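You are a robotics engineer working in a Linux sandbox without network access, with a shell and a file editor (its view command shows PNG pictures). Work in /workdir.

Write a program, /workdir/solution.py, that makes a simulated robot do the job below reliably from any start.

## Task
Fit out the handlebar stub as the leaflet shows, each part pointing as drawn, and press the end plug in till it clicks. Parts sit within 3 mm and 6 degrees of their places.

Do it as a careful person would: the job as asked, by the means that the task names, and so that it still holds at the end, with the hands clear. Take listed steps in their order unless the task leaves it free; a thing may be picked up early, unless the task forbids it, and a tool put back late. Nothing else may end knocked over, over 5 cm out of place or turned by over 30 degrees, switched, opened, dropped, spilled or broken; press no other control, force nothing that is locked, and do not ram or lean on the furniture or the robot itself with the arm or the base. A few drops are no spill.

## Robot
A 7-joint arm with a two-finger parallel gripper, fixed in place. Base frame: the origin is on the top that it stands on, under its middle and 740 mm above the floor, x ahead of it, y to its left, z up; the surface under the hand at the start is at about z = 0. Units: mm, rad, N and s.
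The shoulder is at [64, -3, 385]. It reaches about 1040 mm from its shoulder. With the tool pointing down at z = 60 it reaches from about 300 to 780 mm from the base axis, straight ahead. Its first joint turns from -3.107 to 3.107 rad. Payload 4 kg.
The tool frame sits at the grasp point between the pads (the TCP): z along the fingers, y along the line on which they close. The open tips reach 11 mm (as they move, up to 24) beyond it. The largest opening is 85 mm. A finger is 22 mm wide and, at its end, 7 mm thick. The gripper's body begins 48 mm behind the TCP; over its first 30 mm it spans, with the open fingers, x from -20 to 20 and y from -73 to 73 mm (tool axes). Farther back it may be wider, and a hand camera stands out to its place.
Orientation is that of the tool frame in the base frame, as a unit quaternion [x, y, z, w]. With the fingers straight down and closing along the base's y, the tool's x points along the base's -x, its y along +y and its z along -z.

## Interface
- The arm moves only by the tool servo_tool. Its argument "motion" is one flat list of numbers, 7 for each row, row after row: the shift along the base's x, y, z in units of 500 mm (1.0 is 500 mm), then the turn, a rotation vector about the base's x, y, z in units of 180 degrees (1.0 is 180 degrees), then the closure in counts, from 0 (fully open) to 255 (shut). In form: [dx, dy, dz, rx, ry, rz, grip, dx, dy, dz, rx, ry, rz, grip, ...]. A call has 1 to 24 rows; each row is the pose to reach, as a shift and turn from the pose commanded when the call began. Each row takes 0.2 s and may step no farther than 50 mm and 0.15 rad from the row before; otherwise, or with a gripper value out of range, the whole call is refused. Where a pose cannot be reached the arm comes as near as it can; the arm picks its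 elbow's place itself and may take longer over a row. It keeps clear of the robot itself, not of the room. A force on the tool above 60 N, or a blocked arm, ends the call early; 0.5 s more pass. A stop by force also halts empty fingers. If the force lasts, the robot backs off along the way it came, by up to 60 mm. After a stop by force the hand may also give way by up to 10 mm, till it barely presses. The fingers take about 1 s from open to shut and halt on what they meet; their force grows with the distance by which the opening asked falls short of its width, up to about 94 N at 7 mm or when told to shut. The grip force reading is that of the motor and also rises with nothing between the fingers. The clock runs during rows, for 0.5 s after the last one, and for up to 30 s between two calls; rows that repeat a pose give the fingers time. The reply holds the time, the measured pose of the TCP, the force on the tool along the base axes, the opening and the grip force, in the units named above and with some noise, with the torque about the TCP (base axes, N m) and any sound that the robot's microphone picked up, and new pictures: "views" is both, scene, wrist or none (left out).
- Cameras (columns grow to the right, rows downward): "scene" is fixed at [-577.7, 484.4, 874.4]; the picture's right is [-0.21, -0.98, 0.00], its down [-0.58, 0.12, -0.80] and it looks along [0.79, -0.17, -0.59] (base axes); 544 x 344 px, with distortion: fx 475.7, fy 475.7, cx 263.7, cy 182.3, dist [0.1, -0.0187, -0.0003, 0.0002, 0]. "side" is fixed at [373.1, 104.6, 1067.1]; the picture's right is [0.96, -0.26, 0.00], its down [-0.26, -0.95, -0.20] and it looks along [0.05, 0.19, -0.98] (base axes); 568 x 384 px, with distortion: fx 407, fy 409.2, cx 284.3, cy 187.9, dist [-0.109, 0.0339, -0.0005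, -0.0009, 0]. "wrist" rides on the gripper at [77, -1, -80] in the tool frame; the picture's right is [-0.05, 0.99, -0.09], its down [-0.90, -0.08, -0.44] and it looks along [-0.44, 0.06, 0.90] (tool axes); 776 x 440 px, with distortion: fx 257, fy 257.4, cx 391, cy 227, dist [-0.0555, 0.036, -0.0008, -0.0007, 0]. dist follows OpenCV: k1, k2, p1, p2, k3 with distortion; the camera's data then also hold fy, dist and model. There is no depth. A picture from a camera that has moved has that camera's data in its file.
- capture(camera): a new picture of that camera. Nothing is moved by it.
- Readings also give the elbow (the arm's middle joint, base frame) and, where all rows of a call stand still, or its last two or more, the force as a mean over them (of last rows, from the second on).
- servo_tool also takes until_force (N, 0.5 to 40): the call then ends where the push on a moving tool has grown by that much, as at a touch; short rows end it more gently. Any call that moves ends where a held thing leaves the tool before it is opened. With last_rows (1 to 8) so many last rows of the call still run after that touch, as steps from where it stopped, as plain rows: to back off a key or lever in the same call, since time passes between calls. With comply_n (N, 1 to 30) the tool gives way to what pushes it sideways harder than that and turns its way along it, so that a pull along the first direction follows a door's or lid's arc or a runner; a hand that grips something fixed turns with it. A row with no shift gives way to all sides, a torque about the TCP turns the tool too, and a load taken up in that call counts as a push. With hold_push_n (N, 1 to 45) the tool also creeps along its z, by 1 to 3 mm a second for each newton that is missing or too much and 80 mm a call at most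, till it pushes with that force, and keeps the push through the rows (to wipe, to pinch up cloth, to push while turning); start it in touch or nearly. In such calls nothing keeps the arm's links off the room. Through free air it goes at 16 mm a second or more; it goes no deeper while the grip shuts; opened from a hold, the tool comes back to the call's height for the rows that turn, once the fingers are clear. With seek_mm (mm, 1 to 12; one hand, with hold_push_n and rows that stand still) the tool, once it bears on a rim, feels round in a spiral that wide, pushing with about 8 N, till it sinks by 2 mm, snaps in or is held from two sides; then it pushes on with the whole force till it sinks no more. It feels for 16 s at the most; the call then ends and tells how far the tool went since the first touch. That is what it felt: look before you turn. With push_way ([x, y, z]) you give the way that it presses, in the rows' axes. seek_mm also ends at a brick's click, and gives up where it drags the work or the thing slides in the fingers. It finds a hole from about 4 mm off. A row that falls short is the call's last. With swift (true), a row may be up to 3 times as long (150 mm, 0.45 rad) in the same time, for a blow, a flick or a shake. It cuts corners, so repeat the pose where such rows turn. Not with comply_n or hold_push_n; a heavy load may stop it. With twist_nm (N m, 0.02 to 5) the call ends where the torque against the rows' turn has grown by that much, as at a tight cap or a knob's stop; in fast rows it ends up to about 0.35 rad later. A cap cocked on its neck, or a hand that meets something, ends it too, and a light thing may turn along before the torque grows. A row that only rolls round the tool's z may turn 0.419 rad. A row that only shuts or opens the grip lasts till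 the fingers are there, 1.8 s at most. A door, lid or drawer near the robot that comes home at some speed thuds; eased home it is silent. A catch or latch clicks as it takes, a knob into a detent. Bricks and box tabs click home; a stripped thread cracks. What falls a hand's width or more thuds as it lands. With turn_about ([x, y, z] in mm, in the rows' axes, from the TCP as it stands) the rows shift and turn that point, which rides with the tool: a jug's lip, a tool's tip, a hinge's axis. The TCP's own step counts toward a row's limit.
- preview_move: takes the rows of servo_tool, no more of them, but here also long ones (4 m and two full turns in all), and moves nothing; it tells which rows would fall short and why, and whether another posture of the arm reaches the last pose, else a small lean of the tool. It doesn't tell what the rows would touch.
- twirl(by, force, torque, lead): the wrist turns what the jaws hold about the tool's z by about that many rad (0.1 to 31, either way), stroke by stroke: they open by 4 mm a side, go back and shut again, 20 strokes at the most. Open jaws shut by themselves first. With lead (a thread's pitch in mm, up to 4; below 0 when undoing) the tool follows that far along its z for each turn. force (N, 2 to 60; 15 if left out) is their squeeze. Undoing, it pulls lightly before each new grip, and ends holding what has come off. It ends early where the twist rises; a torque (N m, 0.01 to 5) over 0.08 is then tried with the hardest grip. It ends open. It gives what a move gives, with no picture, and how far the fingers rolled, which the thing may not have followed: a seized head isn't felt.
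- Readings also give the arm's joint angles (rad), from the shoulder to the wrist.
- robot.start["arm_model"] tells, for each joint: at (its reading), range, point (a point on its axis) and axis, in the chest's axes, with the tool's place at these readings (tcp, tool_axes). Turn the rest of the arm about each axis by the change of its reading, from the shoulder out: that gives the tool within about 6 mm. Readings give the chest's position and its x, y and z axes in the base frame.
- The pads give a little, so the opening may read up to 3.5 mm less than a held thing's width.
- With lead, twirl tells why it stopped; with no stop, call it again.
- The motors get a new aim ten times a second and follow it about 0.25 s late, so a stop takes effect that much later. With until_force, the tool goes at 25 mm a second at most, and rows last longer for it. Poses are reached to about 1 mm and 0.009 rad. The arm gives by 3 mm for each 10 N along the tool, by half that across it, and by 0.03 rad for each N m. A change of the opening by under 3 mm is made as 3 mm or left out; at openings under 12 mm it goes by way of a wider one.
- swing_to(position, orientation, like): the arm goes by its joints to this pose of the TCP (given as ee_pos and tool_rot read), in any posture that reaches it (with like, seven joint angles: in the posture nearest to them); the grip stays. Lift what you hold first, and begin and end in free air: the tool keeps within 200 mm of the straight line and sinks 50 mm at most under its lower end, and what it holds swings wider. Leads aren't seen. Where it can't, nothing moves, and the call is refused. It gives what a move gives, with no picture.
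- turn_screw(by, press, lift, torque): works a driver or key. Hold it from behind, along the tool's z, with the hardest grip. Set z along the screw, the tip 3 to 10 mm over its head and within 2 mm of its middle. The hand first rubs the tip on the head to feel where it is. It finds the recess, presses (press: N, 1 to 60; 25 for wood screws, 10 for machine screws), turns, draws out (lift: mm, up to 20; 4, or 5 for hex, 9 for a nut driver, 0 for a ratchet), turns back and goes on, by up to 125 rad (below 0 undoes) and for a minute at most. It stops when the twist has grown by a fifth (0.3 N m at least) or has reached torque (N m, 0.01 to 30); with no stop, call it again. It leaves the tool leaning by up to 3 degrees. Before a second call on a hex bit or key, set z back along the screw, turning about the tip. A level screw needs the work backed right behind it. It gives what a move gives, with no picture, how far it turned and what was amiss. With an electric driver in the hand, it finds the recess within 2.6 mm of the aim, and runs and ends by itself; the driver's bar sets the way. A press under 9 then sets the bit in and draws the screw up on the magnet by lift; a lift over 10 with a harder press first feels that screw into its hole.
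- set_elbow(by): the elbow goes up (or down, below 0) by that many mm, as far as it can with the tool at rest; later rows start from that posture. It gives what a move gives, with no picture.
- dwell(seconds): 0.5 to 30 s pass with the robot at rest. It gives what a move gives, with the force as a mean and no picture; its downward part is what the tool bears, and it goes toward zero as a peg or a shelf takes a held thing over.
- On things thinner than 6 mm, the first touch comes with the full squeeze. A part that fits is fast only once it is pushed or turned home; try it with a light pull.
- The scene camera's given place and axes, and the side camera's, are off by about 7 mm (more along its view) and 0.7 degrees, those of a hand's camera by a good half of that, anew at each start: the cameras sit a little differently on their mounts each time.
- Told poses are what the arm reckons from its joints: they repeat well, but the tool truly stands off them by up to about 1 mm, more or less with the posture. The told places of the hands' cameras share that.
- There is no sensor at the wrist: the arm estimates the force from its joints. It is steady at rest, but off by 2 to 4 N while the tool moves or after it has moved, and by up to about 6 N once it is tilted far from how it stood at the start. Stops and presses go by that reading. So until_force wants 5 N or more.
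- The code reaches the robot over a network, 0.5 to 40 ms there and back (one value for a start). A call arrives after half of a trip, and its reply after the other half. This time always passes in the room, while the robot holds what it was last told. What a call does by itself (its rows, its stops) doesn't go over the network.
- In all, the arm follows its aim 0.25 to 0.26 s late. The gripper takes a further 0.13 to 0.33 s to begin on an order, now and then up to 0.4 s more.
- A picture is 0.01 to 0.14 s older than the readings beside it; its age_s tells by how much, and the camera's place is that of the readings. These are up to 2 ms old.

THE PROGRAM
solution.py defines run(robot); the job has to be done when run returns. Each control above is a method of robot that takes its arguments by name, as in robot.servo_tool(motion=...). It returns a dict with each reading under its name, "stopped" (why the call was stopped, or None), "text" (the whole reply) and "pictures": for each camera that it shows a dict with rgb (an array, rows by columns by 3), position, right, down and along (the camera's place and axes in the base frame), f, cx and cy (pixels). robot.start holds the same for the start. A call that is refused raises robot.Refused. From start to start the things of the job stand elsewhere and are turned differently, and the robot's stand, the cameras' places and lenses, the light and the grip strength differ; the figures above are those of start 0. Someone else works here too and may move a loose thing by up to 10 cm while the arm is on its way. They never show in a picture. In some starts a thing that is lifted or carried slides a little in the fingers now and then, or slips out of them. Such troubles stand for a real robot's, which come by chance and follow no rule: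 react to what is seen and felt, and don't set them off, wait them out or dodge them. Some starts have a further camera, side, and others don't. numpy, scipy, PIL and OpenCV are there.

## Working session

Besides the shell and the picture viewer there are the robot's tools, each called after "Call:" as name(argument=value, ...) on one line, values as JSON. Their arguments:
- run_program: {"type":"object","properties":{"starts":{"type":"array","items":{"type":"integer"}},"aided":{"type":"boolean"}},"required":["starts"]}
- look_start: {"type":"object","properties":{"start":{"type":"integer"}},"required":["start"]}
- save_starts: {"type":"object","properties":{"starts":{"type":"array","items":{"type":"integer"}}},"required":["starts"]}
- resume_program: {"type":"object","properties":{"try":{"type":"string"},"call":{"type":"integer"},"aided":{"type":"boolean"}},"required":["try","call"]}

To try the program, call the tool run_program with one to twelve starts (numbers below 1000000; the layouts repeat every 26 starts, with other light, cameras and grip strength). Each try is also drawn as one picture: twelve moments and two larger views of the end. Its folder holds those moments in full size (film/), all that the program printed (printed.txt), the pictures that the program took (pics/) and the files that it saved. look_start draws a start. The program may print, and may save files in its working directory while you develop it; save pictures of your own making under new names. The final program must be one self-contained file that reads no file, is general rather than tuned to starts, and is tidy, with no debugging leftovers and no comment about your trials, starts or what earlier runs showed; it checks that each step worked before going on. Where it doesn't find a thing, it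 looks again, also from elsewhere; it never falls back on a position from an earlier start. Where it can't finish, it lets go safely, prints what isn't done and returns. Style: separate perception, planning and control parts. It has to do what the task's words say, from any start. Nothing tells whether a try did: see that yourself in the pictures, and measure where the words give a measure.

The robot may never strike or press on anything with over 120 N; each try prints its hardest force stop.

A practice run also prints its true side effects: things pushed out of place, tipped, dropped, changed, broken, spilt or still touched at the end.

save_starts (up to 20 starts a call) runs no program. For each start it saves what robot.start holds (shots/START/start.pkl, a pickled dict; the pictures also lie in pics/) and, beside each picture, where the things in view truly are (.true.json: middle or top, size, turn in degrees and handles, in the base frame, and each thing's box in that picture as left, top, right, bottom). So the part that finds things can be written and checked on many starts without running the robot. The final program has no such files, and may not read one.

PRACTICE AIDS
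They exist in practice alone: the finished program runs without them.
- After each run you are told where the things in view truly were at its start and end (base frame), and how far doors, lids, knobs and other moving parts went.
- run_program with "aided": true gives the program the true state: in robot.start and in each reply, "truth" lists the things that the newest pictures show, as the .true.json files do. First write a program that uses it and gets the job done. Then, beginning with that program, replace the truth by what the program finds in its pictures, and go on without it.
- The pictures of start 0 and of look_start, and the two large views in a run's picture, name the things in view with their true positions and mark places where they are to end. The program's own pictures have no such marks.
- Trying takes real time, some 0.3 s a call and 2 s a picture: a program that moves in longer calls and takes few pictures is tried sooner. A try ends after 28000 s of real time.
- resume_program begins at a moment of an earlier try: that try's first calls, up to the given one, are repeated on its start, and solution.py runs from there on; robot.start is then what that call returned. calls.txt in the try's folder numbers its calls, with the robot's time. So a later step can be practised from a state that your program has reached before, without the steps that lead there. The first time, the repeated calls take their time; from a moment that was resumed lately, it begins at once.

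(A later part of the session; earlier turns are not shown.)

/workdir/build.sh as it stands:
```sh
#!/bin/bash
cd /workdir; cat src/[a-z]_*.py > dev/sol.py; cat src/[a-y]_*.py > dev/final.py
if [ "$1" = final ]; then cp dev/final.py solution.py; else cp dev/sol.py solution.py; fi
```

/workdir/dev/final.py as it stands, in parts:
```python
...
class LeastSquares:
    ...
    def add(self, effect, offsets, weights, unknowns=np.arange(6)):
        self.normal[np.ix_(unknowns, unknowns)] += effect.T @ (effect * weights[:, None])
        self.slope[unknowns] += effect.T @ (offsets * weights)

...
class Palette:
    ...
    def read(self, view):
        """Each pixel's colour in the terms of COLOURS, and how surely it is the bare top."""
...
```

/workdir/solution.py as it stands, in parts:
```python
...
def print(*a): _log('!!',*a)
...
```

```bash
cd /workdir && ./build.sh final && wc -l solution.py && awk 'length>116' solution.py | wc -l && python - <<'E'
import ast,re,collections
s=open('/workdir/solution.py').read()
t=ast.parse(s)
names=set()
for n in ast.walk(t):
    if isinstance(n,(ast.FunctionDef,ast.ClassDef)): names.add(n.name)
for n in t.body:
    if isinstance(n,ast.Assign):
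        for x in n.targets:
            for y in ast.walk(x):
                if isinstance(y,ast.Name): names.add(y.id)
    if isinstance(n,(ast.Import,ast.ImportFrom)):
        for a in n.names: names.add(a.asname or a.name)
c=collections.Counter(re.findall(r'\w+',s))
print([n for n in names if c[n]<2])
E
grep -n -i "truth\|debug\|open(\|trial\|imwrite\|pickle" solution.py; sed -n 1,40p solution.py; cp dev/final.py dev/final_v3.py
```

```text
2663 solution.py
0
['__call__', '__matmul__']
"""Fits out the handlebar stub: shifter, brake lever, bell, lock ring, grip,
lock ring, bar end and end plug, each pointing as the leaflet draws it.

Sections: geometry, models, perception, planning, control, the job.
Lengths are in mm and angles in rad, in the robot's base frame.
"""
from copy import copy
from dataclasses import dataclass, replace
from enum import Enum
from functools import cached_property, lru_cache

import cv2
import numpy as np
from scipy import ndimage
from scipy.spatial.transform import Rotation

# =============================================================================
# Geometry
# =============================================================================

X, Y, Z = np.eye(3)
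DEG = np.pi / 180


def unit(v):
    v = np.asarray(v, float)
    return v / np.maximum(np.linalg.norm(v, axis=-1, keepdims=True), 1e-12)


def wrap(angle):
    return (angle + np.pi) % (2 * np.pi) - np.pi


def turn(vector):
    """Rotation matrix of a rotation vector."""
    return cv2.Rodrigues(np.asarray(vector, float))[0]


def turn_vector(matrix):
    return Rotation.from_matrix(matrix).as_rotvec()
```

Call:
run_program(starts=[83,84,85,86])

```text
start 83: the program ran to its end; ended at 1447 s after 582 calls; force stops 0; side effects: none; picture: runs/090_start83/film.png
truly, at the start (base frame, mm): gear shifter middle [704.0, 291.0, 2.0], turned 104.0 degrees; brake lever middle [350.0, 326.0, 49.0], turned -14.0 degrees; brass bell middle [618.0, 208.0, 15.0], turned 166.0 degrees; lock ring middle [486.0, 313.0, 0.0], turned -165.0 degrees; rubber grip middle [175.0, 218.0, 44.0], turned -99.0 degrees; lock ring middle [566.0, 267.0, 0.0], turned 56.0 degrees; blue bar end middle [326.0, 68.0, 7.0], turned 14.0 degrees; end plug middle [509.0, 363.0, 7.0], turned -23.0 degrees
truly, at the end (base frame, mm): gear shifter middle [316.0, 263.0, 25.0], turned -3.0 degrees; brake lever middle [367.0, 260.0, 86.0], turned -3.0 degrees; brass bell middle [345.0, 248.0, 69.0], turned -3.0 degrees; lock ring middle [346.0, 261.0, 66.0], turned -3.0 degrees; rubber grip middle [345.0, 261.0, 121.0], turned 26.0 degrees; lock ring middle [346.0, 261.0, 175.0], turned -179.0 degrees; blue bar end middle [392.0, 259.0, 192.0], turned -3.0 degrees; end plug middle [346.0, 261.0, 204.0], turned 54.0 degrees; brass thumb nut middle [55.0, 263.0, 100.0], turned -2.0 degrees; clamping flange middle [55.0, 263.0, 88.0], turned -2.0 degrees; felt wheel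 middle [55.0, 263.0, 75.0], turned -2.0 degrees; handlebar leaflet middle [488.0, 564.0, 133.0], turned -2.0 degrees; worn wheel middle [55.0, 263.0, 58.0], turned -2.0 degrees
Step 3, bell: it slid in the fingers.
Step 6, lock ring: it slipped out of the fingers.
Step 8, end plug: it slipped out of the fingers.
Step 8, end plug: it slipped out of the fingers.
All parts are fitted and the plug has clicked.

start 84: the program ran to its end; ended at 1583 s after 645 calls; force stops 0; side effects: none; picture: runs/090_start84/film.png
truly, at the start (base frame, mm): gear shifter middle [532.0, 50.0, 1.0], turned 152.0 degrees; brake lever middle [584.0, 221.0, 49.0], turned 125.0 degrees; brass bell middle [705.0, 276.0, 14.0], turned 172.0 degrees; lock ring middle [409.0, 306.0, -1.0], turned 77.0 degrees; rubber grip middle [427.0, 55.0, 44.0], turned -7.0 degrees; lock ring middle [708.0, 29.0, -1.0], turned -52.0 degrees; blue bar end middle [863.0, 153.0, 6.0], turned 51.0 degrees; end plug middle [376.0, 241.0, 6.0], turned 113.0 degrees
truly, at the end (base frame, mm): gear shifter middle [434.0, 191.0, 24.0], turned -5.0 degrees; brake lever middle [485.0, 187.0, 88.0], turned -5.0 degrees; brass bell middle [462.0, 175.0, 70.0], turned -6.0 degrees; lock ring middle [464.0, 189.0, 179.0], turned 87.0 degrees; rubber grip middle [464.0, 189.0, 123.0], turned 24.0 degrees; lock ring middle [463.0, 189.0, 67.0], turned -177.0 degrees; blue bar end middle [512.0, 184.0, 197.0], turned -6.0 degrees; end plug middle [464.0, 189.0, 209.0], turned 17.0 degrees; brass thumb nut middle [174.0, 209.0, 111.0], turned -6.0 degrees; clamping flange middle [174.0, 209.0, 97.0], turned -6.0 degrees; felt wheel middle [174.0, 209.0, 83.0], turned -6.0 degrees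; worn wheel middle [174.0, 209.0, 64.0], turned -6.0 degrees; arbor shaft middle [174.0, 209.0, 61.0], turned -6.0 degrees; handlebar leaflet middle [621.0, 478.0, 117.0], turned -6.0 degrees
Step 1, gear shifter: things aren't where they were.
Step 5, rubber grip: it slipped out of the fingers.
Step 7, bar end: it slipped out of the fingers.
Step 7, bar end: it slipped out of the fingers.
All parts are fitted and the plug has clicked.

start 85: the program ran to its end; ended at 1060 s after 430 calls; force stops 0; side effects: none; picture: runs/090_start85/film.png
truly, at the start (base frame, mm): gear shifter middle [101.0, -415.0, 2.0], turned 57.0 degrees; brake lever middle [398.0, -314.0, 49.0], turned -99.0 degrees; brass bell middle [120.0, -337.0, 15.0], turned -96.0 degrees; lock ring middle [367.0, -481.0, 0.0], turned 93.0 degrees; rubber grip middle [167.0, -220.0, 44.0], turned 162.0 degrees; lock ring middle [93.0, -519.0, 0.0], turned -139.0 degrees; blue bar end middle [375.0, -93.0, 7.0], turned 77.0 degrees; end plug middle [333.0, -299.0, 7.0], turned -70.0 degrees; brass thumb nut middle [231.0, -4.0, 99.0], turned -83.0 degrees; clamping flange middle [231.0, -4.0, 87.0], turned -83.0 degrees; felt wheel middle [231.0, -4.0, 74.0], turned -83.0 degrees; worn wheel middle [231.0, -4.0, 57.0], turned -83.0 degrees
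truly, at the end (base frame, mm): gear shifter middle [273.0, -261.0, 25.0], turned -84.0 degrees; brake lever middle [278.0, -312.0, 86.0], turned -84.0 degrees; brass bell middle [263.0, -292.0, 69.0], turned -84.0 degrees; lock ring middle [276.0, -290.0, 66.0], turned 161.0 degrees; rubber grip middle [276.0, -290.0, 121.0], turned 149.0 degrees; lock ring middle [276.0, -290.0, 175.0], turned 19.0 degrees; blue bar end middle [282.0, -337.0, 192.0], turned -83.0 degrees; end plug middle [276.0, -290.0, 204.0], turned -139.0 degrees; brass thumb nut middle [231.0, -4.0, 99.0], turned -83.0 degrees; clamping flange middle [231.0, -4.0, 87.0], turned -83.0 degrees; felt wheel middle [231.0, -4.0, 74.0], turned -83.0 degrees; worn wheel middle [231.0, -4.0, 57.0], turned -83.0 degrees; arbor shaft middle [231.0, -4.0, 54.0], turned -83.0 degrees; handlebar leaflet middle [599.0, -382.0, 122.0], turned -83.0 degrees
Step 4, lock ring: it slipped out of the fingers.
Step 4, lock ring: things aren't where they were.
Step 7, bar end: it slid in the fingers.
All parts are fitted and the plug has clicked.

start 86: the program ran to its end; ended at 1043 s after 414 calls; force stops 0; side effects: none; picture: runs/090_start86/film.png
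truly, at the start (base frame, mm): gear shifter middle [571.0, 127.0, 6.0], turned -112.0 degrees; brake lever middle [515.0, 429.0, 53.0], turned 165.0 degrees; brass bell middle [673.0, 349.0, 19.0], turned -68.0 degrees; lock ring middle [409.0, 79.0, 4.0], turned 85.0 degrees; rubber grip middle [394.0, 207.0, 48.0], turned -64.0 degrees; lock ring middle [598.0, 257.0, 4.0], turned 67.0 degrees; blue bar end middle [344.0, 353.0, 11.0], turned -85.0 degrees; end plug middle [697.0, 161.0, 11.0], turned 95.0 degrees
truly, at the end (base frame, mm): gear shifter middle [439.0, 272.0, 29.0], turned -2.0 degrees; brake lever middle [489.0, 270.0, 90.0], turned -2.0 degrees; brass bell middle [468.0, 258.0, 72.0], turned -1.0 degrees; lock ring middle [468.0, 271.0, 70.0], turned 38.0 degrees; rubber grip middle [468.0, 271.0, 124.0], turned -69.0 degrees; lock ring middle [468.0, 271.0, 178.0], turned 126.0 degrees; blue bar end middle [515.0, 271.0, 194.0], turned 0.0 degrees; end plug middle [468.0, 271.0, 206.0], turned -56.0 degrees; brass thumb nut middle [178.0, 266.0, 102.0], turned -1.0 degrees; clamping flange middle [178.0, 266.0, 90.0], turned -1.0 degrees; felt wheel middle [178.0, 266.0, 78.0], turned -1.0 degrees; worn wheel middle [178.0, 266.0, 61.0], turned -1.0 degrees; arbor shaft middle [178.0, 266.0, 58.0], turned -1.0 degrees; handlebar leaflet middle [641.0, 577.0, 132.0], turned -3.0 degrees
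All parts are fitted and the plug has clicked.
```

Call:
run_program(starts=[87,88,89,90])

```text
start 87: the program ran to its end; ended at 1090 s after 463 calls; force stops 0; side effects: none; picture: runs/091_start87/film.png
truly, at the start (base frame, mm): gear shifter middle [670.0, 9.0, -2.0], turned -61.0 degrees; brake lever middle [633.0, 224.0, 40.0], turned 163.0 degrees; brass bell middle [593.0, 85.0, 10.0], turned 94.0 degrees; lock ring middle [805.0, 149.0, -4.0], turned 159.0 degrees; rubber grip middle [436.0, 208.0, 36.0], turned 177.0 degrees; lock ring middle [375.0, 252.0, -4.0], turned -128.0 degrees; blue bar end middle [497.0, 290.0, 3.0], turned 49.0 degrees; end plug middle [377.0, 116.0, 2.0], turned -33.0 degrees
truly, at the end (base frame, mm): gear shifter middle [465.0, 183.0, 19.0], turned 0.0 degrees; brake lever middle [511.0, 183.0, 74.0], turned 0.0 degrees; brass bell middle [492.0, 171.0, 58.0], turned 0.0 degrees; lock ring middle [492.0, 183.0, 56.0], turned -135.0 degrees; rubber grip middle [492.0, 183.0, 105.0], turned -87.0 degrees; lock ring middle [492.0, 183.0, 154.0], turned -111.0 degrees; blue bar end middle [534.0, 183.0, 169.0], turned 0.0 degrees; end plug middle [492.0, 183.0, 179.0], turned 11.0 degrees; brass thumb nut middle [202.0, 177.0, 100.0], turned -1.0 degrees; clamping flange middle [202.0, 177.0, 87.0], turned -1.0 degrees; felt wheel middle [202.0, 177.0, 74.0], turned -1.0 degrees; worn wheel middle [202.0, 177.0, 56.0], turned -1.0 degrees; arbor shaft middle [202.0, 177.0, 53.0], turned -1.0 degrees
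Step 3, bell: it slid in the fingers.
Step 4, lock ring: it slipped out of the fingers.
All parts are fitted and the plug has clicked.

start 88: the program ran to its end; ended at 1075 s after 437 calls; force stops 0; side effects: none; picture: runs/091_start88/film.png
truly, at the start (base frame, mm): gear shifter middle [393.0, 158.0, 3.0], turned 2.0 degrees; brake lever middle [206.0, 405.0, 48.0], turned 97.0 degrees; brass bell middle [670.0, 459.0, 15.0], turned -60.0 degrees; lock ring middle [376.0, 457.0, 1.0], turned -9.0 degrees; rubber grip middle [318.0, 259.0, 44.0], turned -92.0 degrees; lock ring middle [491.0, 414.0, 1.0], turned -39.0 degrees; blue bar end middle [704.0, 301.0, 7.0], turned -62.0 degrees; end plug middle [331.0, 184.0, 7.0], turned 73.0 degrees; brass thumb nut middle [116.0, 271.0, 101.0], turned 4.0 degrees; clamping flange middle [116.0, 271.0, 89.0], turned 4.0 degrees; felt wheel middle [116.0, 271.0, 76.0], turned 4.0 degrees; worn wheel middle [116.0, 271.0, 59.0], turned 4.0 degrees; arbor shaft middle [116.0, 271.0, 56.0], turned 4.0 degrees; new wheel middle [27.0, 267.0, 4.0], turned 15.0 degrees; arbor leaflet middle [-27.0, 581.0, 127.0], turned 4.0 degrees
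truly, at the end (base frame, mm): gear shifter middle [375.0, 300.0, 25.0], turned 4.0 degrees; brake lever middle [425.0, 303.0, 85.0], turned 4.0 degrees; brass bell middle [405.0, 289.0, 68.0], turned 4.0 degrees; lock ring middle [404.0, 302.0, 171.0], turned 88.0 degrees; rubber grip middle [404.0, 302.0, 118.0], turned -85.0 degrees; lock ring middle [404.0, 302.0, 65.0], turned 106.0 degrees; blue bar end middle [450.0, 305.0, 188.0], turned 3.0 degrees; end plug middle [404.0, 302.0, 200.0], turned 77.0 degrees; brass thumb nut middle [116.0, 271.0, 101.0], turned 4.0 degrees; clamping flange middle [116.0, 271.0, 89.0], turned 4.0 degrees; felt wheel middle [116.0, 271.0, 76.0], turned 4.0 degrees; worn wheel middle [116.0, 271.0, 59.0], turned 4.0 degrees; handlebar leaflet middle [496.0, 610.0, 127.0], turned 3.0 degrees
Step 7, bar end: it slipped out of the fingers.
All parts are fitted and the plug has clicked.

start 89: the program ran to its end; ended at 919 s after 383 calls; force stops 0; side effects: none; picture: runs/091_start89/film.png
truly, at the start (base frame, mm): gear shifter middle [536.0, -405.0, -2.0], turned -155.0 degrees; brake lever middle [453.0, -378.0, 42.0], turned -108.0 degrees; brass bell middle [295.0, -349.0, 10.0], turned -104.0 degrees; lock ring middle [500.0, -277.0, -4.0], turned 73.0 degrees; rubber grip middle [573.0, -250.0, 37.0], turned -144.0 degrees; lock ring middle [457.0, -85.0, -4.0], turned -51.0 degrees; blue bar end middle [220.0, -165.0, 2.0], turned -54.0 degrees; end plug middle [346.0, -246.0, 2.0], turned -97.0 degrees
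truly, at the end (base frame, mm): gear shifter middle [372.0, -176.0, 19.0], turned -52.0 degrees; brake lever middle [401.0, -213.0, 76.0], turned -53.0 degrees; brass bell middle [379.0, -204.0, 60.0], turned -52.0 degrees; lock ring middle [389.0, -197.0, 58.0], turned -142.0 degrees; rubber grip middle [389.0, -197.0, 108.0], turned 44.0 degrees; lock ring middle [389.0, -197.0, 159.0], turned -28.0 degrees; blue bar end middle [416.0, -231.0, 175.0], turned -52.0 degrees; end plug middle [389.0, -197.0, 186.0], turned 46.0 degrees; brass thumb nut middle [202.0, 25.0, 107.0], turned -52.0 degrees; clamping flange middle [202.0, 25.0, 93.0], turned -52.0 degrees; felt wheel middle [202.0, 25.0, 79.0], turned -52.0 degrees; worn wheel middle [202.0, 25.0, 60.0], turned -52.0 degrees; arbor shaft middle [202.0, 25.0, 57.0], turned -52.0 degrees; handlebar leaflet middle [701.0, -117.0, 115.0], turned -52.0 degrees
All parts are fitted and the plug has clicked.

start 90: the program ran to its end; ended at 1756 s after 714 calls; force stops 0; side effects: none; picture: runs/091_start90/film.png
truly, at the start (base frame, mm): gear shifter middle [615.0, 605.0, 1.0], turned 19.0 degrees; brake lever middle [449.0, 388.0, 50.0], turned -21.0 degrees; brass bell middle [572.0, 503.0, 15.0], turned -42.0 degrees; lock ring middle [506.0, 677.0, -1.0], turned -19.0 degrees; rubber grip middle [260.0, 515.0, 45.0], turned 11.0 degrees; lock ring middle [360.0, 597.0, -1.0], turned -178.0 degrees; blue bar end middle [288.0, 331.0, 6.0], turned -41.0 degrees; end plug middle [563.0, 371.0, 6.0], turned 165.0 degrees; brass thumb nut middle [204.0, 289.0, 113.0], turned 43.0 degrees
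truly, at the end (base frame, mm): gear shifter middle [388.0, 472.0, 25.0], turned 43.0 degrees; brake lever middle [427.0, 508.0, 89.0], turned 43.0 degrees; brass bell middle [420.0, 483.0, 71.0], turned 42.0 degrees; lock ring middle [410.0, 493.0, 68.0], turned -179.0 degrees; rubber grip middle [410.0, 493.0, 125.0], turned -92.0 degrees; lock ring middle [410.0, 493.0, 182.0], turned -150.0 degrees; blue bar end middle [446.0, 526.0, 200.0], turned 43.0 degrees; end plug middle [410.0, 493.0, 212.0], turned -9.0 degrees; brass thumb nut middle [204.0, 289.0, 113.0], turned 43.0 degrees; clamping flange middle [204.0, 289.0, 99.0], turned 43.0 degrees; felt wheel middle [204.0, 289.0, 85.0], turned 43.0 degrees; worn wheel middle [204.0, 289.0, 65.0], turned 43.0 degrees; arbor shaft middle [204.0, 289.0, 62.0], turned 43.0 degrees
Step 5, rubber grip: it slipped out of the fingers.
Step 6, lock ring: it slipped out of the fingers.
Step 8, end plug: it isn't in the fingers as it was taken.
Step 8, end plug: it slipped out of the fingers.
Step 8, end plug: it slipped out of the fingers.
Step 8, end plug: it slid in the fingers.
Step 8, end plug: it slipped out of the fingers.
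Step 8, end plug: things aren't where they were.
All parts are fitted and the plug has clicked.
```

View /workdir/runs/091_start90/film.png

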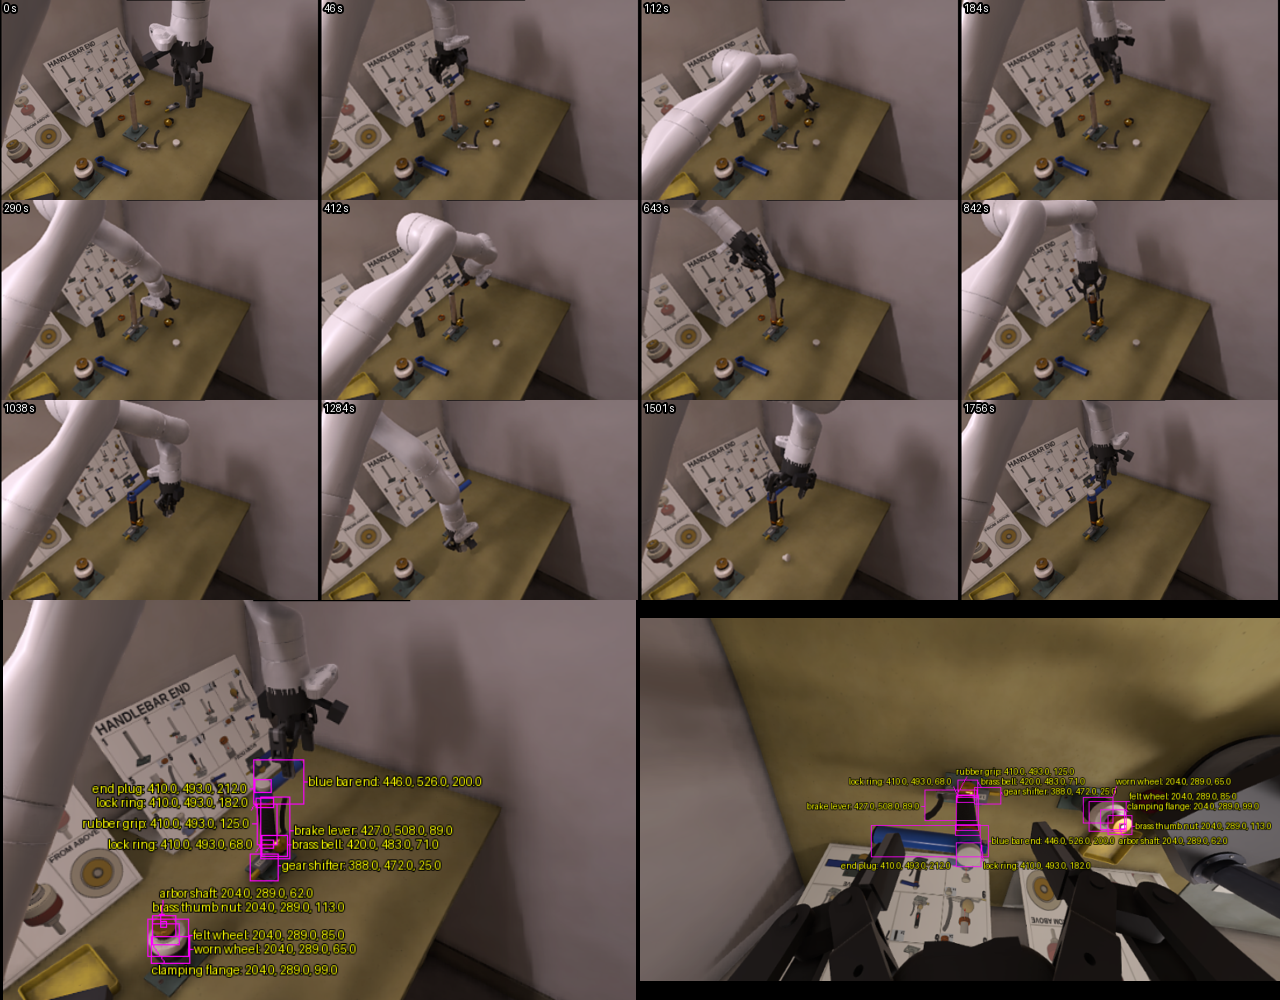

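Call:
run_program(starts=[91,92,93,94])

```text
start 91: the program ran to its end; ended at 908 s after 373 calls; force stops 0; side effects: none; picture: runs/092_start91/film.png
truly, at the start (base frame, mm): gear shifter middle [132.0, 612.0, 4.0], turned 49.0 degrees; brake lever middle [229.0, 676.0, 49.0], turned -97.0 degrees; brass bell middle [394.0, 768.0, 16.0], turned -150.0 degrees; lock ring middle [295.0, 631.0, 2.0], turned -68.0 degrees; rubber grip middle [32.0, 465.0, 45.0], turned 85.0 degrees; lock ring middle [469.0, 638.0, 2.0], turned -146.0 degrees; blue bar end middle [262.0, 419.0, 8.0], turned -42.0 degrees; end plug middle [219.0, 385.0, 8.0], turned 141.0 degrees; brass thumb nut middle [1.0, 348.0, 105.0], turned 44.0 degrees; clamping flange middle [1.0, 348.0, 92.0], turned 44.0 degrees; felt wheel middle [1.0, 348.0, 79.0], turned 44.0 degrees; worn wheel middle [1.0, 348.0, 61.0], turned 44.0 degrees; arbor shaft middle [1.0, 348.0, 58.0], turned 44.0 degrees
truly, at the end (base frame, mm): gear shifter middle [182.0, 538.0, 26.0], turned 44.0 degrees; brake lever middle [217.0, 572.0, 86.0], turned 44.0 degrees; brass bell middle [211.0, 549.0, 69.0], turned 45.0 degrees; lock ring middle [202.0, 558.0, 173.0], turned -8.0 degrees; rubber grip middle [202.0, 558.0, 119.0], turned 30.0 degrees; lock ring middle [202.0, 558.0, 66.0], turned -87.0 degrees; blue bar end middle [234.0, 590.0, 189.0], turned 45.0 degrees; end plug middle [202.0, 558.0, 201.0], turned 125.0 degrees; brass thumb nut middle [1.0, 348.0, 105.0], turned 44.0 degrees; clamping flange middle [1.0, 348.0, 92.0], turned 44.0 degrees; felt wheel middle [1.0, 348.0, 79.0], turned 44.0 degrees; worn wheel middle [1.0, 348.0, 61.0], turned 44.0 degrees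; arbor shaft middle [1.0, 348.0, 58.0], turned 44.0 degrees; handlebar leaflet middle [79.0, 869.0, 129.0], turned 44.0 degrees
All parts are fitted and the plug has clicked.

start 92: the program ran to its end; ended at 1099 s after 437 calls; force stops 0; side effects: none; picture: runs/092_start92/film.png
truly, at the start (base frame, mm): gear shifter middle [711.0, 252.0, -2.0], turned -36.0 degrees; brake lever middle [326.0, 179.0, 41.0], turned 43.0 degrees; brass bell middle [502.0, 109.0, 10.0], turned 97.0 degrees; lock ring middle [444.0, 334.0, -3.0], turned -94.0 degrees; rubber grip middle [518.0, 180.0, 36.0], turned 146.0 degrees; lock ring middle [493.0, 341.0, -3.0], turned 126.0 degrees; blue bar end middle [556.0, -13.0, 3.0], turned 12.0 degrees; end plug middle [619.0, 287.0, 3.0], turned 110.0 degrees
truly, at the end (base frame, mm): gear shifter middle [429.0, 219.0, 19.0], turned 3.0 degrees; brake lever middle [475.0, 221.0, 75.0], turned 2.0 degrees; brass bell middle [456.0, 208.0, 59.0], turned 2.0 degrees; lock ring middle [456.0, 220.0, 156.0], turned -2.0 degrees; rubber grip middle [456.0, 220.0, 106.0], turned 15.0 degrees; lock ring middle [456.0, 220.0, 57.0], turned 44.0 degrees; blue bar end middle [498.0, 222.0, 171.0], turned 2.0 degrees; end plug middle [456.0, 220.0, 182.0], turned -52.0 degrees; brass thumb nut middle [166.0, 198.0, 100.0], turned 2.0 degrees; clamping flange middle [166.0, 198.0, 87.0], turned 2.0 degrees; felt wheel middle [166.0, 198.0, 74.0], turned 2.0 degrees; worn wheel middle [166.0, 198.0, 56.0], turned 2.0 degrees; handlebar leaflet middle [535.0, 524.0, 134.0], turned 1.0 degrees
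Step 4, lock ring: things aren't where they were.
All parts are fitted and the plug has clicked.

start 93: the program ran to its end; ended at 851 s after 355 calls; force stops 0; side effects: none; picture: runs/092_start93/film.png
truly, at the start (base frame, mm): gear shifter middle [740.0, -262.0, 0.0], turned -13.0 degrees; brake lever middle [498.0, 96.0, 44.0], turned -103.0 degrees; brass bell middle [558.0, -203.0, 12.0], turned 30.0 degrees; lock ring middle [464.0, -229.0, -2.0], turned -38.0 degrees; rubber grip middle [392.0, 112.0, 39.0], turned -58.0 degrees; lock ring middle [376.0, -281.0, -2.0], turned 78.0 degrees; blue bar end middle [411.0, -53.0, 4.0], turned 36.0 degrees; end plug middle [614.0, -112.0, 4.0], turned -92.0 degrees; arbor leaflet middle [423.0, 382.0, 123.0], turned -47.0 degrees; brass thumb nut middle [273.0, 76.0, 106.0], turned -47.0 degrees; clamping flange middle [273.0, 76.0, 93.0], turned -47.0 degrees; felt wheel middle [273.0, 76.0, 79.0], turned -47.0 degrees
truly, at the end (base frame, mm): gear shifter middle [461.0, -108.0, 21.0], turned -48.0 degrees; brake lever middle [493.0, -143.0, 79.0], turned -48.0 degrees; brass bell middle [470.0, -136.0, 63.0], turned -48.0 degrees; lock ring middle [480.0, -128.0, 163.0], turned 51.0 degrees; rubber grip middle [480.0, -128.0, 112.0], turned 48.0 degrees; lock ring middle [480.0, -128.0, 60.0], turned 16.0 degrees; blue bar end middle [510.0, -161.0, 179.0], turned -47.0 degrees; end plug middle [480.0, -128.0, 191.0], turned -63.0 degrees; brass thumb nut middle [273.0, 76.0, 106.0], turned -47.0 degrees; clamping flange middle [273.0, 76.0, 93.0], turned -47.0 degrees; felt wheel middle [273.0, 76.0, 79.0], turned -47.0 degrees; worn wheel middle [273.0, 76.0,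 61.0], turned -47.0 degrees; arbor shaft middle [273.0, 76.0, 57.0], turned -47.0 degrees; handlebar leaflet middle [793.0, -11.0, 123.0], turned -47.0 degrees
All parts are fitted and the plug has clicked.

start 94: the program ran to its end; ended at 1319 s after 527 calls; force stops 0; side effects: none; picture: runs/092_start94/film.png
truly, at the start (base frame, mm): gear shifter middle [202.0, 675.0, 2.0], turned 105.0 degrees; brake lever middle [114.0, 467.0, 46.0], turned -5.0 degrees; brass bell middle [367.0, 790.0, 15.0], turned -101.0 degrees; lock ring middle [-18.0, 538.0, 0.0], turned 122.0 degrees; rubber grip middle [86.0, 373.0, 42.0], turned -104.0 degrees; lock ring middle [361.0, 469.0, 0.0], turned 102.0 degrees; blue bar end middle [283.0, 382.0, 7.0], turned 50.0 degrees; end plug middle [303.0, 526.0, 7.0], turned -171.0 degrees; brass thumb nut middle [-19.0, 319.0, 98.0], turned 43.0 degrees; clamping flange middle [-19.0, 319.0, 86.0], turned 43.0 degrees; felt wheel middle [-19.0, 319.0, 73.0], turned 43.0 degrees; worn wheel middle [-19.0, 319.0, 57.0], turned 43.0 degrees; arbor leaflet middle [-324.0, 472.0, 128.0], turned 43.0 degrees; scrap tray middle [-174.0, 315.0, 8.0], turned 17.0 degrees; new wheel middle [-120.0, 185.0, 4.0], turned 5.0 degrees
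truly, at the end (base frame, mm): gear shifter middle [166.0, 505.0, 24.0], turned 43.0 degrees; brake lever middle [201.0, 537.0, 81.0], turned 42.0 degrees; brass bell middle [194.0, 515.0, 65.0], turned 40.0 degrees; lock ring middle [186.0, 524.0, 62.0], turned 93.0 degrees; rubber grip middle [187.0, 524.0, 113.0], turned -142.0 degrees; lock ring middle [186.0, 524.0, 164.0], turned -124.0 degrees; blue bar end middle [219.0, 554.0, 180.0], turned 43.0 degrees; end plug middle [187.0, 524.0, 191.0], turned 106.0 degrees; brass thumb nut middle [-19.0, 319.0, 98.0], turned 43.0 degrees; clamping flange middle [-19.0, 319.0, 86.0], turned 43.0 degrees; felt wheel middle [-19.0, 319.0, 73.0], turned 43.0 degrees; worn wheel middle [-19.0, 319.0, 57.0], turned 43.0 degrees; handlebar leaflet middle [84.0, 842.0, 128.0], turned 43.0 degrees
Step 8, end plug: it slipped out of the fingers.
All parts are fitted and the plug has clicked.
```

Call:
run_program(starts=[95,96,97,98])

```text
start 95: the program ran to its end; ended at 2451 s after 968 calls; force stops 0; side effects: none; picture: runs/093_start95/film.png
truly, at the start (base frame, mm): gear shifter middle [781.0, 123.0, 0.0], turned -54.0 degrees; brake lever middle [501.0, 192.0, 42.0], turned -33.0 degrees; brass bell middle [544.0, 108.0, 12.0], turned -87.0 degrees; lock ring middle [468.0, 357.0, -2.0], turned 19.0 degrees; rubber grip middle [388.0, 355.0, 37.0], turned -163.0 degrees; lock ring middle [597.0, 303.0, -2.0], turned 158.0 degrees; blue bar end middle [629.0, 221.0, 4.0], turned 50.0 degrees; end plug middle [431.0, 249.0, 4.0], turned -5.0 degrees
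truly, at the end (base frame, mm): gear shifter middle [493.0, 258.0, 20.0], turned -3.0 degrees; brake lever middle [538.0, 255.0, 75.0], turned -3.0 degrees; brass bell middle [518.0, 245.0, 60.0], turned -5.0 degrees; lock ring middle [519.0, 256.0, 57.0], turned -71.0 degrees; rubber grip middle [519.0, 256.0, 106.0], turned 146.0 degrees; lock ring middle [519.0, 256.0, 154.0], turned 139.0 degrees; blue bar end middle [561.0, 255.0, 169.0], turned -2.0 degrees; end plug middle [519.0, 256.0, 180.0], turned 123.0 degrees; brass thumb nut middle [229.0, 257.0, 110.0], turned 3.0 degrees; clamping flange middle [229.0, 257.0, 96.0], turned -1.0 degrees; felt wheel middle [229.0, 257.0, 82.0], turned -1.0 degrees; worn wheel middle [229.0, 257.0, 63.0], turned -1.0 degrees; arbor shaft middle [229.0, 257.0, 60.0], turned -2.0 degrees; handlebar leaflet middle [689.0, 536.0, 137.0], turned -4.0 degrees
Step 2, brake lever: it slipped out of the fingers.
Step 2, brake lever: it slipped out of the fingers.
Step 2, brake lever: it slipped out of the fingers.
Step 2, brake lever: a swing didn't reach its end.
Step 2, brake lever: it slipped out of the fingers.
Step 2, brake lever: it slipped out of the fingers.
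Step 2, brake lever: it slid in the fingers.
Step 3, bell: it slipped out of the fingers.
Step 3, bell: it slipped out of the fingers.
Step 3, bell: things aren't where they were.
Step 3, bell: the fingers didn't get hold of it.
Step 3, bell: things aren't where they were.
Step 3, bell: it slid in the fingers.
All parts are fitted and the plug has clicked.

start 96: the program ran to its end; ended at 983 s after 408 calls; force stops 0; side effects: none; picture: runs/093_start96/film.png
truly, at the start (base frame, mm): gear shifter middle [429.0, 142.0, -3.0], turned 25.0 degrees; brake lever middle [662.0, 149.0, 42.0], turned 164.0 degrees; brass bell middle [537.0, 269.0, 10.0], turned 21.0 degrees; lock ring middle [704.0, 386.0, -4.0], turned 11.0 degrees; rubber grip middle [342.0, 249.0, 37.0], turned 107.0 degrees; lock ring middle [338.0, 328.0, -4.0], turned -78.0 degrees; blue bar end middle [800.0, 218.0, 2.0], turned -53.0 degrees; end plug middle [296.0, 67.0, 2.0], turned 56.0 degrees; brass thumb nut middle [169.0, 229.0, 103.0], turned 2.0 degrees; clamping flange middle [169.0, 229.0, 89.0], turned 2.0 degrees; felt wheel middle [169.0, 229.0, 76.0], turned 2.0 degrees; worn wheel middle [169.0, 229.0, 57.0], turned 2.0 degrees; arbor shaft middle [169.0, 229.0, 54.0], turned 2.0 degrees
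truly, at the end (base frame, mm): gear shifter middle [431.0, 246.0, 19.0], turned 2.0 degrees; brake lever middle [479.0, 249.0, 77.0], turned 4.0 degrees; brass bell middle [459.0, 235.0, 60.0], turned 0.0 degrees; lock ring middle [459.0, 248.0, 58.0], turned -154.0 degrees; rubber grip middle [458.0, 248.0, 109.0], turned 61.0 degrees; lock ring middle [459.0, 248.0, 161.0], turned -121.0 degrees; blue bar end middle [503.0, 249.0, 177.0], turned 1.0 degrees; end plug middle [459.0, 248.0, 188.0], turned 169.0 degrees; brass thumb nut middle [169.0, 229.0, 103.0], turned 2.0 degrees; clamping flange middle [169.0, 229.0, 89.0], turned 2.0 degrees; felt wheel middle [169.0, 229.0, 76.0], turned 2.0 degrees; worn wheel middle [169.0, 229.0, 57.0], turned 2.0 degrees; arbor shaft middle [169.0, 229.0, 54.0], turned 2.0 degrees; handlebar leaflet middle [612.0, 550.0, 115.0], turned 6.0 degrees
Step 8, end plug: things aren't where they were.
All parts are fitted and the plug has clicked.

start 97: the program ran to its end; ended at 1117 s after 462 calls; force stops 0; side effects: none; picture: runs/093_start97/film.png
truly, at the start (base frame, mm): gear shifter middle [438.0, 400.0, 2.0], turned 114.0 degrees; brake lever middle [481.0, 175.0, 50.0], turned 28.0 degrees; brass bell middle [684.0, 324.0, 16.0], turned 137.0 degrees; lock ring middle [555.0, 349.0, 0.0], turned 23.0 degrees; rubber grip middle [593.0, 193.0, 45.0], turned 165.0 degrees; lock ring middle [521.0, 108.0, 0.0], turned -130.0 degrees; blue bar end middle [327.0, 268.0, 7.0], turned -134.0 degrees; end plug middle [660.0, 201.0, 7.0], turned -128.0 degrees; arbor leaflet middle [59.0, 548.0, 121.0], turned 3.0 degrees; brass thumb nut middle [196.0, 236.0, 106.0], turned 3.0 degrees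; clamping flange middle [196.0, 236.0, 93.0], turned 3.0 degrees; felt wheel middle [196.0, 236.0, 79.0], turned 3.0 degrees; worn wheel middle [196.0, 236.0, 61.0], turned 3.0 degrees; arbor shaft middle [196.0, 236.0, 58.0], turned 3.0 degrees; scrap tray middle [0.0, 345.0, 8.0], turned 17.0 degrees; new wheel middle [97.0, 208.0, 4.0], turned 43.0 degrees
truly, at the end (base frame, mm): gear shifter middle [455.0, 261.0, 26.0], turned 2.0 degrees; brake lever middle [507.0, 262.0, 89.0], turned 2.0 degrees; brass bell middle [485.0, 248.0, 71.0], turned 2.0 degrees; lock ring middle [485.0, 262.0, 181.0], turned 78.0 degrees; rubber grip middle [485.0, 262.0, 124.0], turned 38.0 degrees; lock ring middle [485.0, 262.0, 68.0], turned 105.0 degrees; blue bar end middle [533.0, 266.0, 198.0], turned 5.0 degrees; end plug middle [485.0, 262.0, 211.0], turned 10.0 degrees; brass thumb nut middle [196.0, 236.0, 106.0], turned 3.0 degrees; clamping flange middle [196.0, 236.0, 93.0], turned 3.0 degrees; felt wheel middle [196.0, 236.0, 79.0], turned 3.0 degrees; worn wheel middle [196.0, 236.0, 61.0], turned 3.0 degrees; arbor shaft middle [196.0, 236.0, 58.0], turned 3.0 degrees; handlebar leaflet middle [564.0, 570.0, 121.0], turned 2.0 degrees
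Step 3, bell: it slipped out of the fingers.
Step 3, bell: it slid in the fingers.
All parts are fitted and the plug has clicked.

start 98: the program ran to its end; ended at 1089 s after 439 calls; force stops 0; side effects: none; picture: runs/093_start98/film.png
truly, at the start (base frame, mm): gear shifter middle [707.0, -315.0, 2.0], turned 131.0 degrees; brake lever middle [510.0, -220.0, 47.0], turned 150.0 degrees; brass bell middle [523.0, -342.0, 15.0], turned 146.0 degrees; lock ring middle [403.0, -83.0, 0.0], turned -43.0 degrees; rubber grip middle [532.0, 33.0, 42.0], turned 149.0 degrees; lock ring middle [404.0, 58.0, 0.0], turned 151.0 degrees; blue bar end middle [633.0, -163.0, 7.0], turned 136.0 degrees; end plug middle [354.0, -197.0, 7.0], turned -107.0 degrees; brass thumb nut middle [264.0, 87.0, 102.0], turned -42.0 degrees
truly, at the end (base frame, mm): gear shifter middle [466.0, -80.0, 24.0], turned -41.0 degrees; brake lever middle [502.0, -112.0, 82.0], turned -40.0 degrees; brass bell middle [478.0, -108.0, 66.0], turned -41.0 degrees; lock ring middle [487.0, -99.0, 167.0], turned 81.0 degrees; rubber grip middle [487.0, -99.0, 115.0], turned 85.0 degrees; lock ring middle [487.0, -99.0, 63.0], turned -19.0 degrees; blue bar end middle [520.0, -128.0, 183.0], turned -41.0 degrees; end plug middle [487.0, -99.0, 195.0], turned -118.0 degrees; brass thumb nut middle [264.0, 87.0, 102.0], turned -42.0 degrees; clamping flange middle [264.0, 87.0, 90.0], turned -42.0 degrees; felt wheel middle [264.0, 87.0, 77.0], turned -42.0 degrees; worn wheel middle [264.0, 87.0, 59.0], turned -42.0 degrees; handlebar leaflet middle [779.0, 42.0, 124.0], turned -43.0 degrees
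Step 3, bell: things aren't where they were.
All parts are fitted and the plug has clicked.
```

```bash
cd /workdir/runs/093_start95 && ls && head -5 calls.txt | cut -c1-250 && grep -n -i "stop\|thud\|refus\|block" calls.txt | cut -c1-260 | head -40; ls pics | wc -l; cat /workdir/dev/fp.py
```

```text
calls.txt
film
film.png
pics
printed.txt
solution.py
1 1.2 s servo_tool
2 4.4 s swing_to
3 7.5 s swing_to
4 10.6 s swing_to
5 13.7 s swing_to
484
"""views from the pictures of a run of the final program"""
from rp import *
import json,re
def loader(M,run):
    d=rundir(run); s=int(d.split('start')[1]); st=pickle.load(open(f'/workdir/shots/{s}/start.pkl','rb'))
    job=M.Job(type('R',(),{'start':st})); mount=job.arm.mount
    cam=job.arm.pose.inverse()@M.View(st['pictures']['wrist'],mount).told
    N=sorted(int(re.findall(r'(\d+)_wrist',f)[0]) for f in glob.glob(d+'/pics/*_wrist.png'))
    def view(n,opening=85.2):
        p=json.load(open(f'{d}/pics/{n:03d}_wrist.json')); p['rgb']=cv2.imread(f'{d}/pics/{n:03d}_wrist.png')[...,::-1]
        v=M.View(p,mount); v.hand=M.hand_in_sight(v.told@cam.inverse(),opening); return v
    return job,[n for n in N if n],view
def scene(M,job,N,view,n=9):
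    spots=M.spot_stub_feet([M.View(p,M.Mount()) for p in job.arm.reading['pictures'].values()])
    stub=M.find_stub([view(k) for k in N[:2]],spots[0])
    n=len(M.viewpoints(job.arm.kinematics,stub.pose.p,M.SURVEY))
    V=[view(k) for k in N[2:2+n]]; job.scene=M.Scene(stub,V); job.hand=M.Hand(V[0].hand.pose.inverse()@V[0].pose); return job.scene
def crops(V,p,r=40,size=300,bodies=(),M=None,names=None):
    ims=[]
    for i,v in enumerate(V):
        c=v.project(np.array(p,float)); k=size/2/r
        A=np.array([[k,0,size/2-k*c[0]],[0,k,size/2-k*c[1]]]); im=cv2.warpAffine((255*(v.rgb/255.)**0.7).astype(np.uint8),A,(size,size),flags=cv2.INTER_CUBIC)
        for b in bodies:
            for o in M.outlines_of(b,[v],[]):
                for q in v.project(b.point(o.points)): cv2.circle(im,tuple(np.int32(np.round(A@[*q,1])).tolist()),0,(0,255,0),-1)
        if names: cv2.putText(im,str(names[i]),(4,16),0,0.5,(255,255,0),1)
        ims.append(im)
    return ims
```

View /workdir/runs/093_start95/film.png

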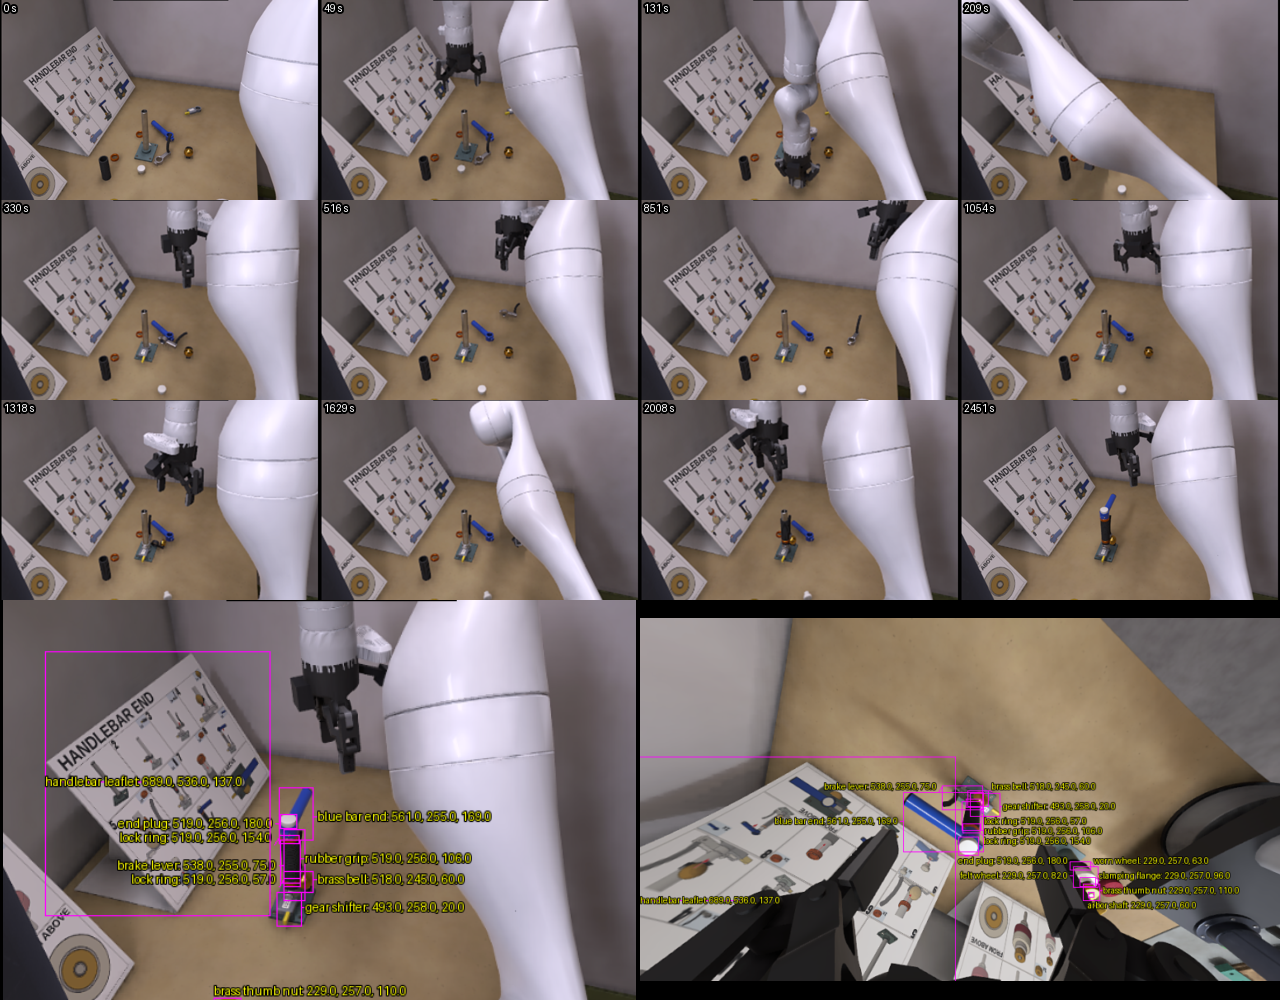

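Call:
save_starts(starts=[95])

```text
shots/95: start.pkl, pics/000_scene.true.json, pics/000_wrist.true.json, pics/000_side.true.json
```

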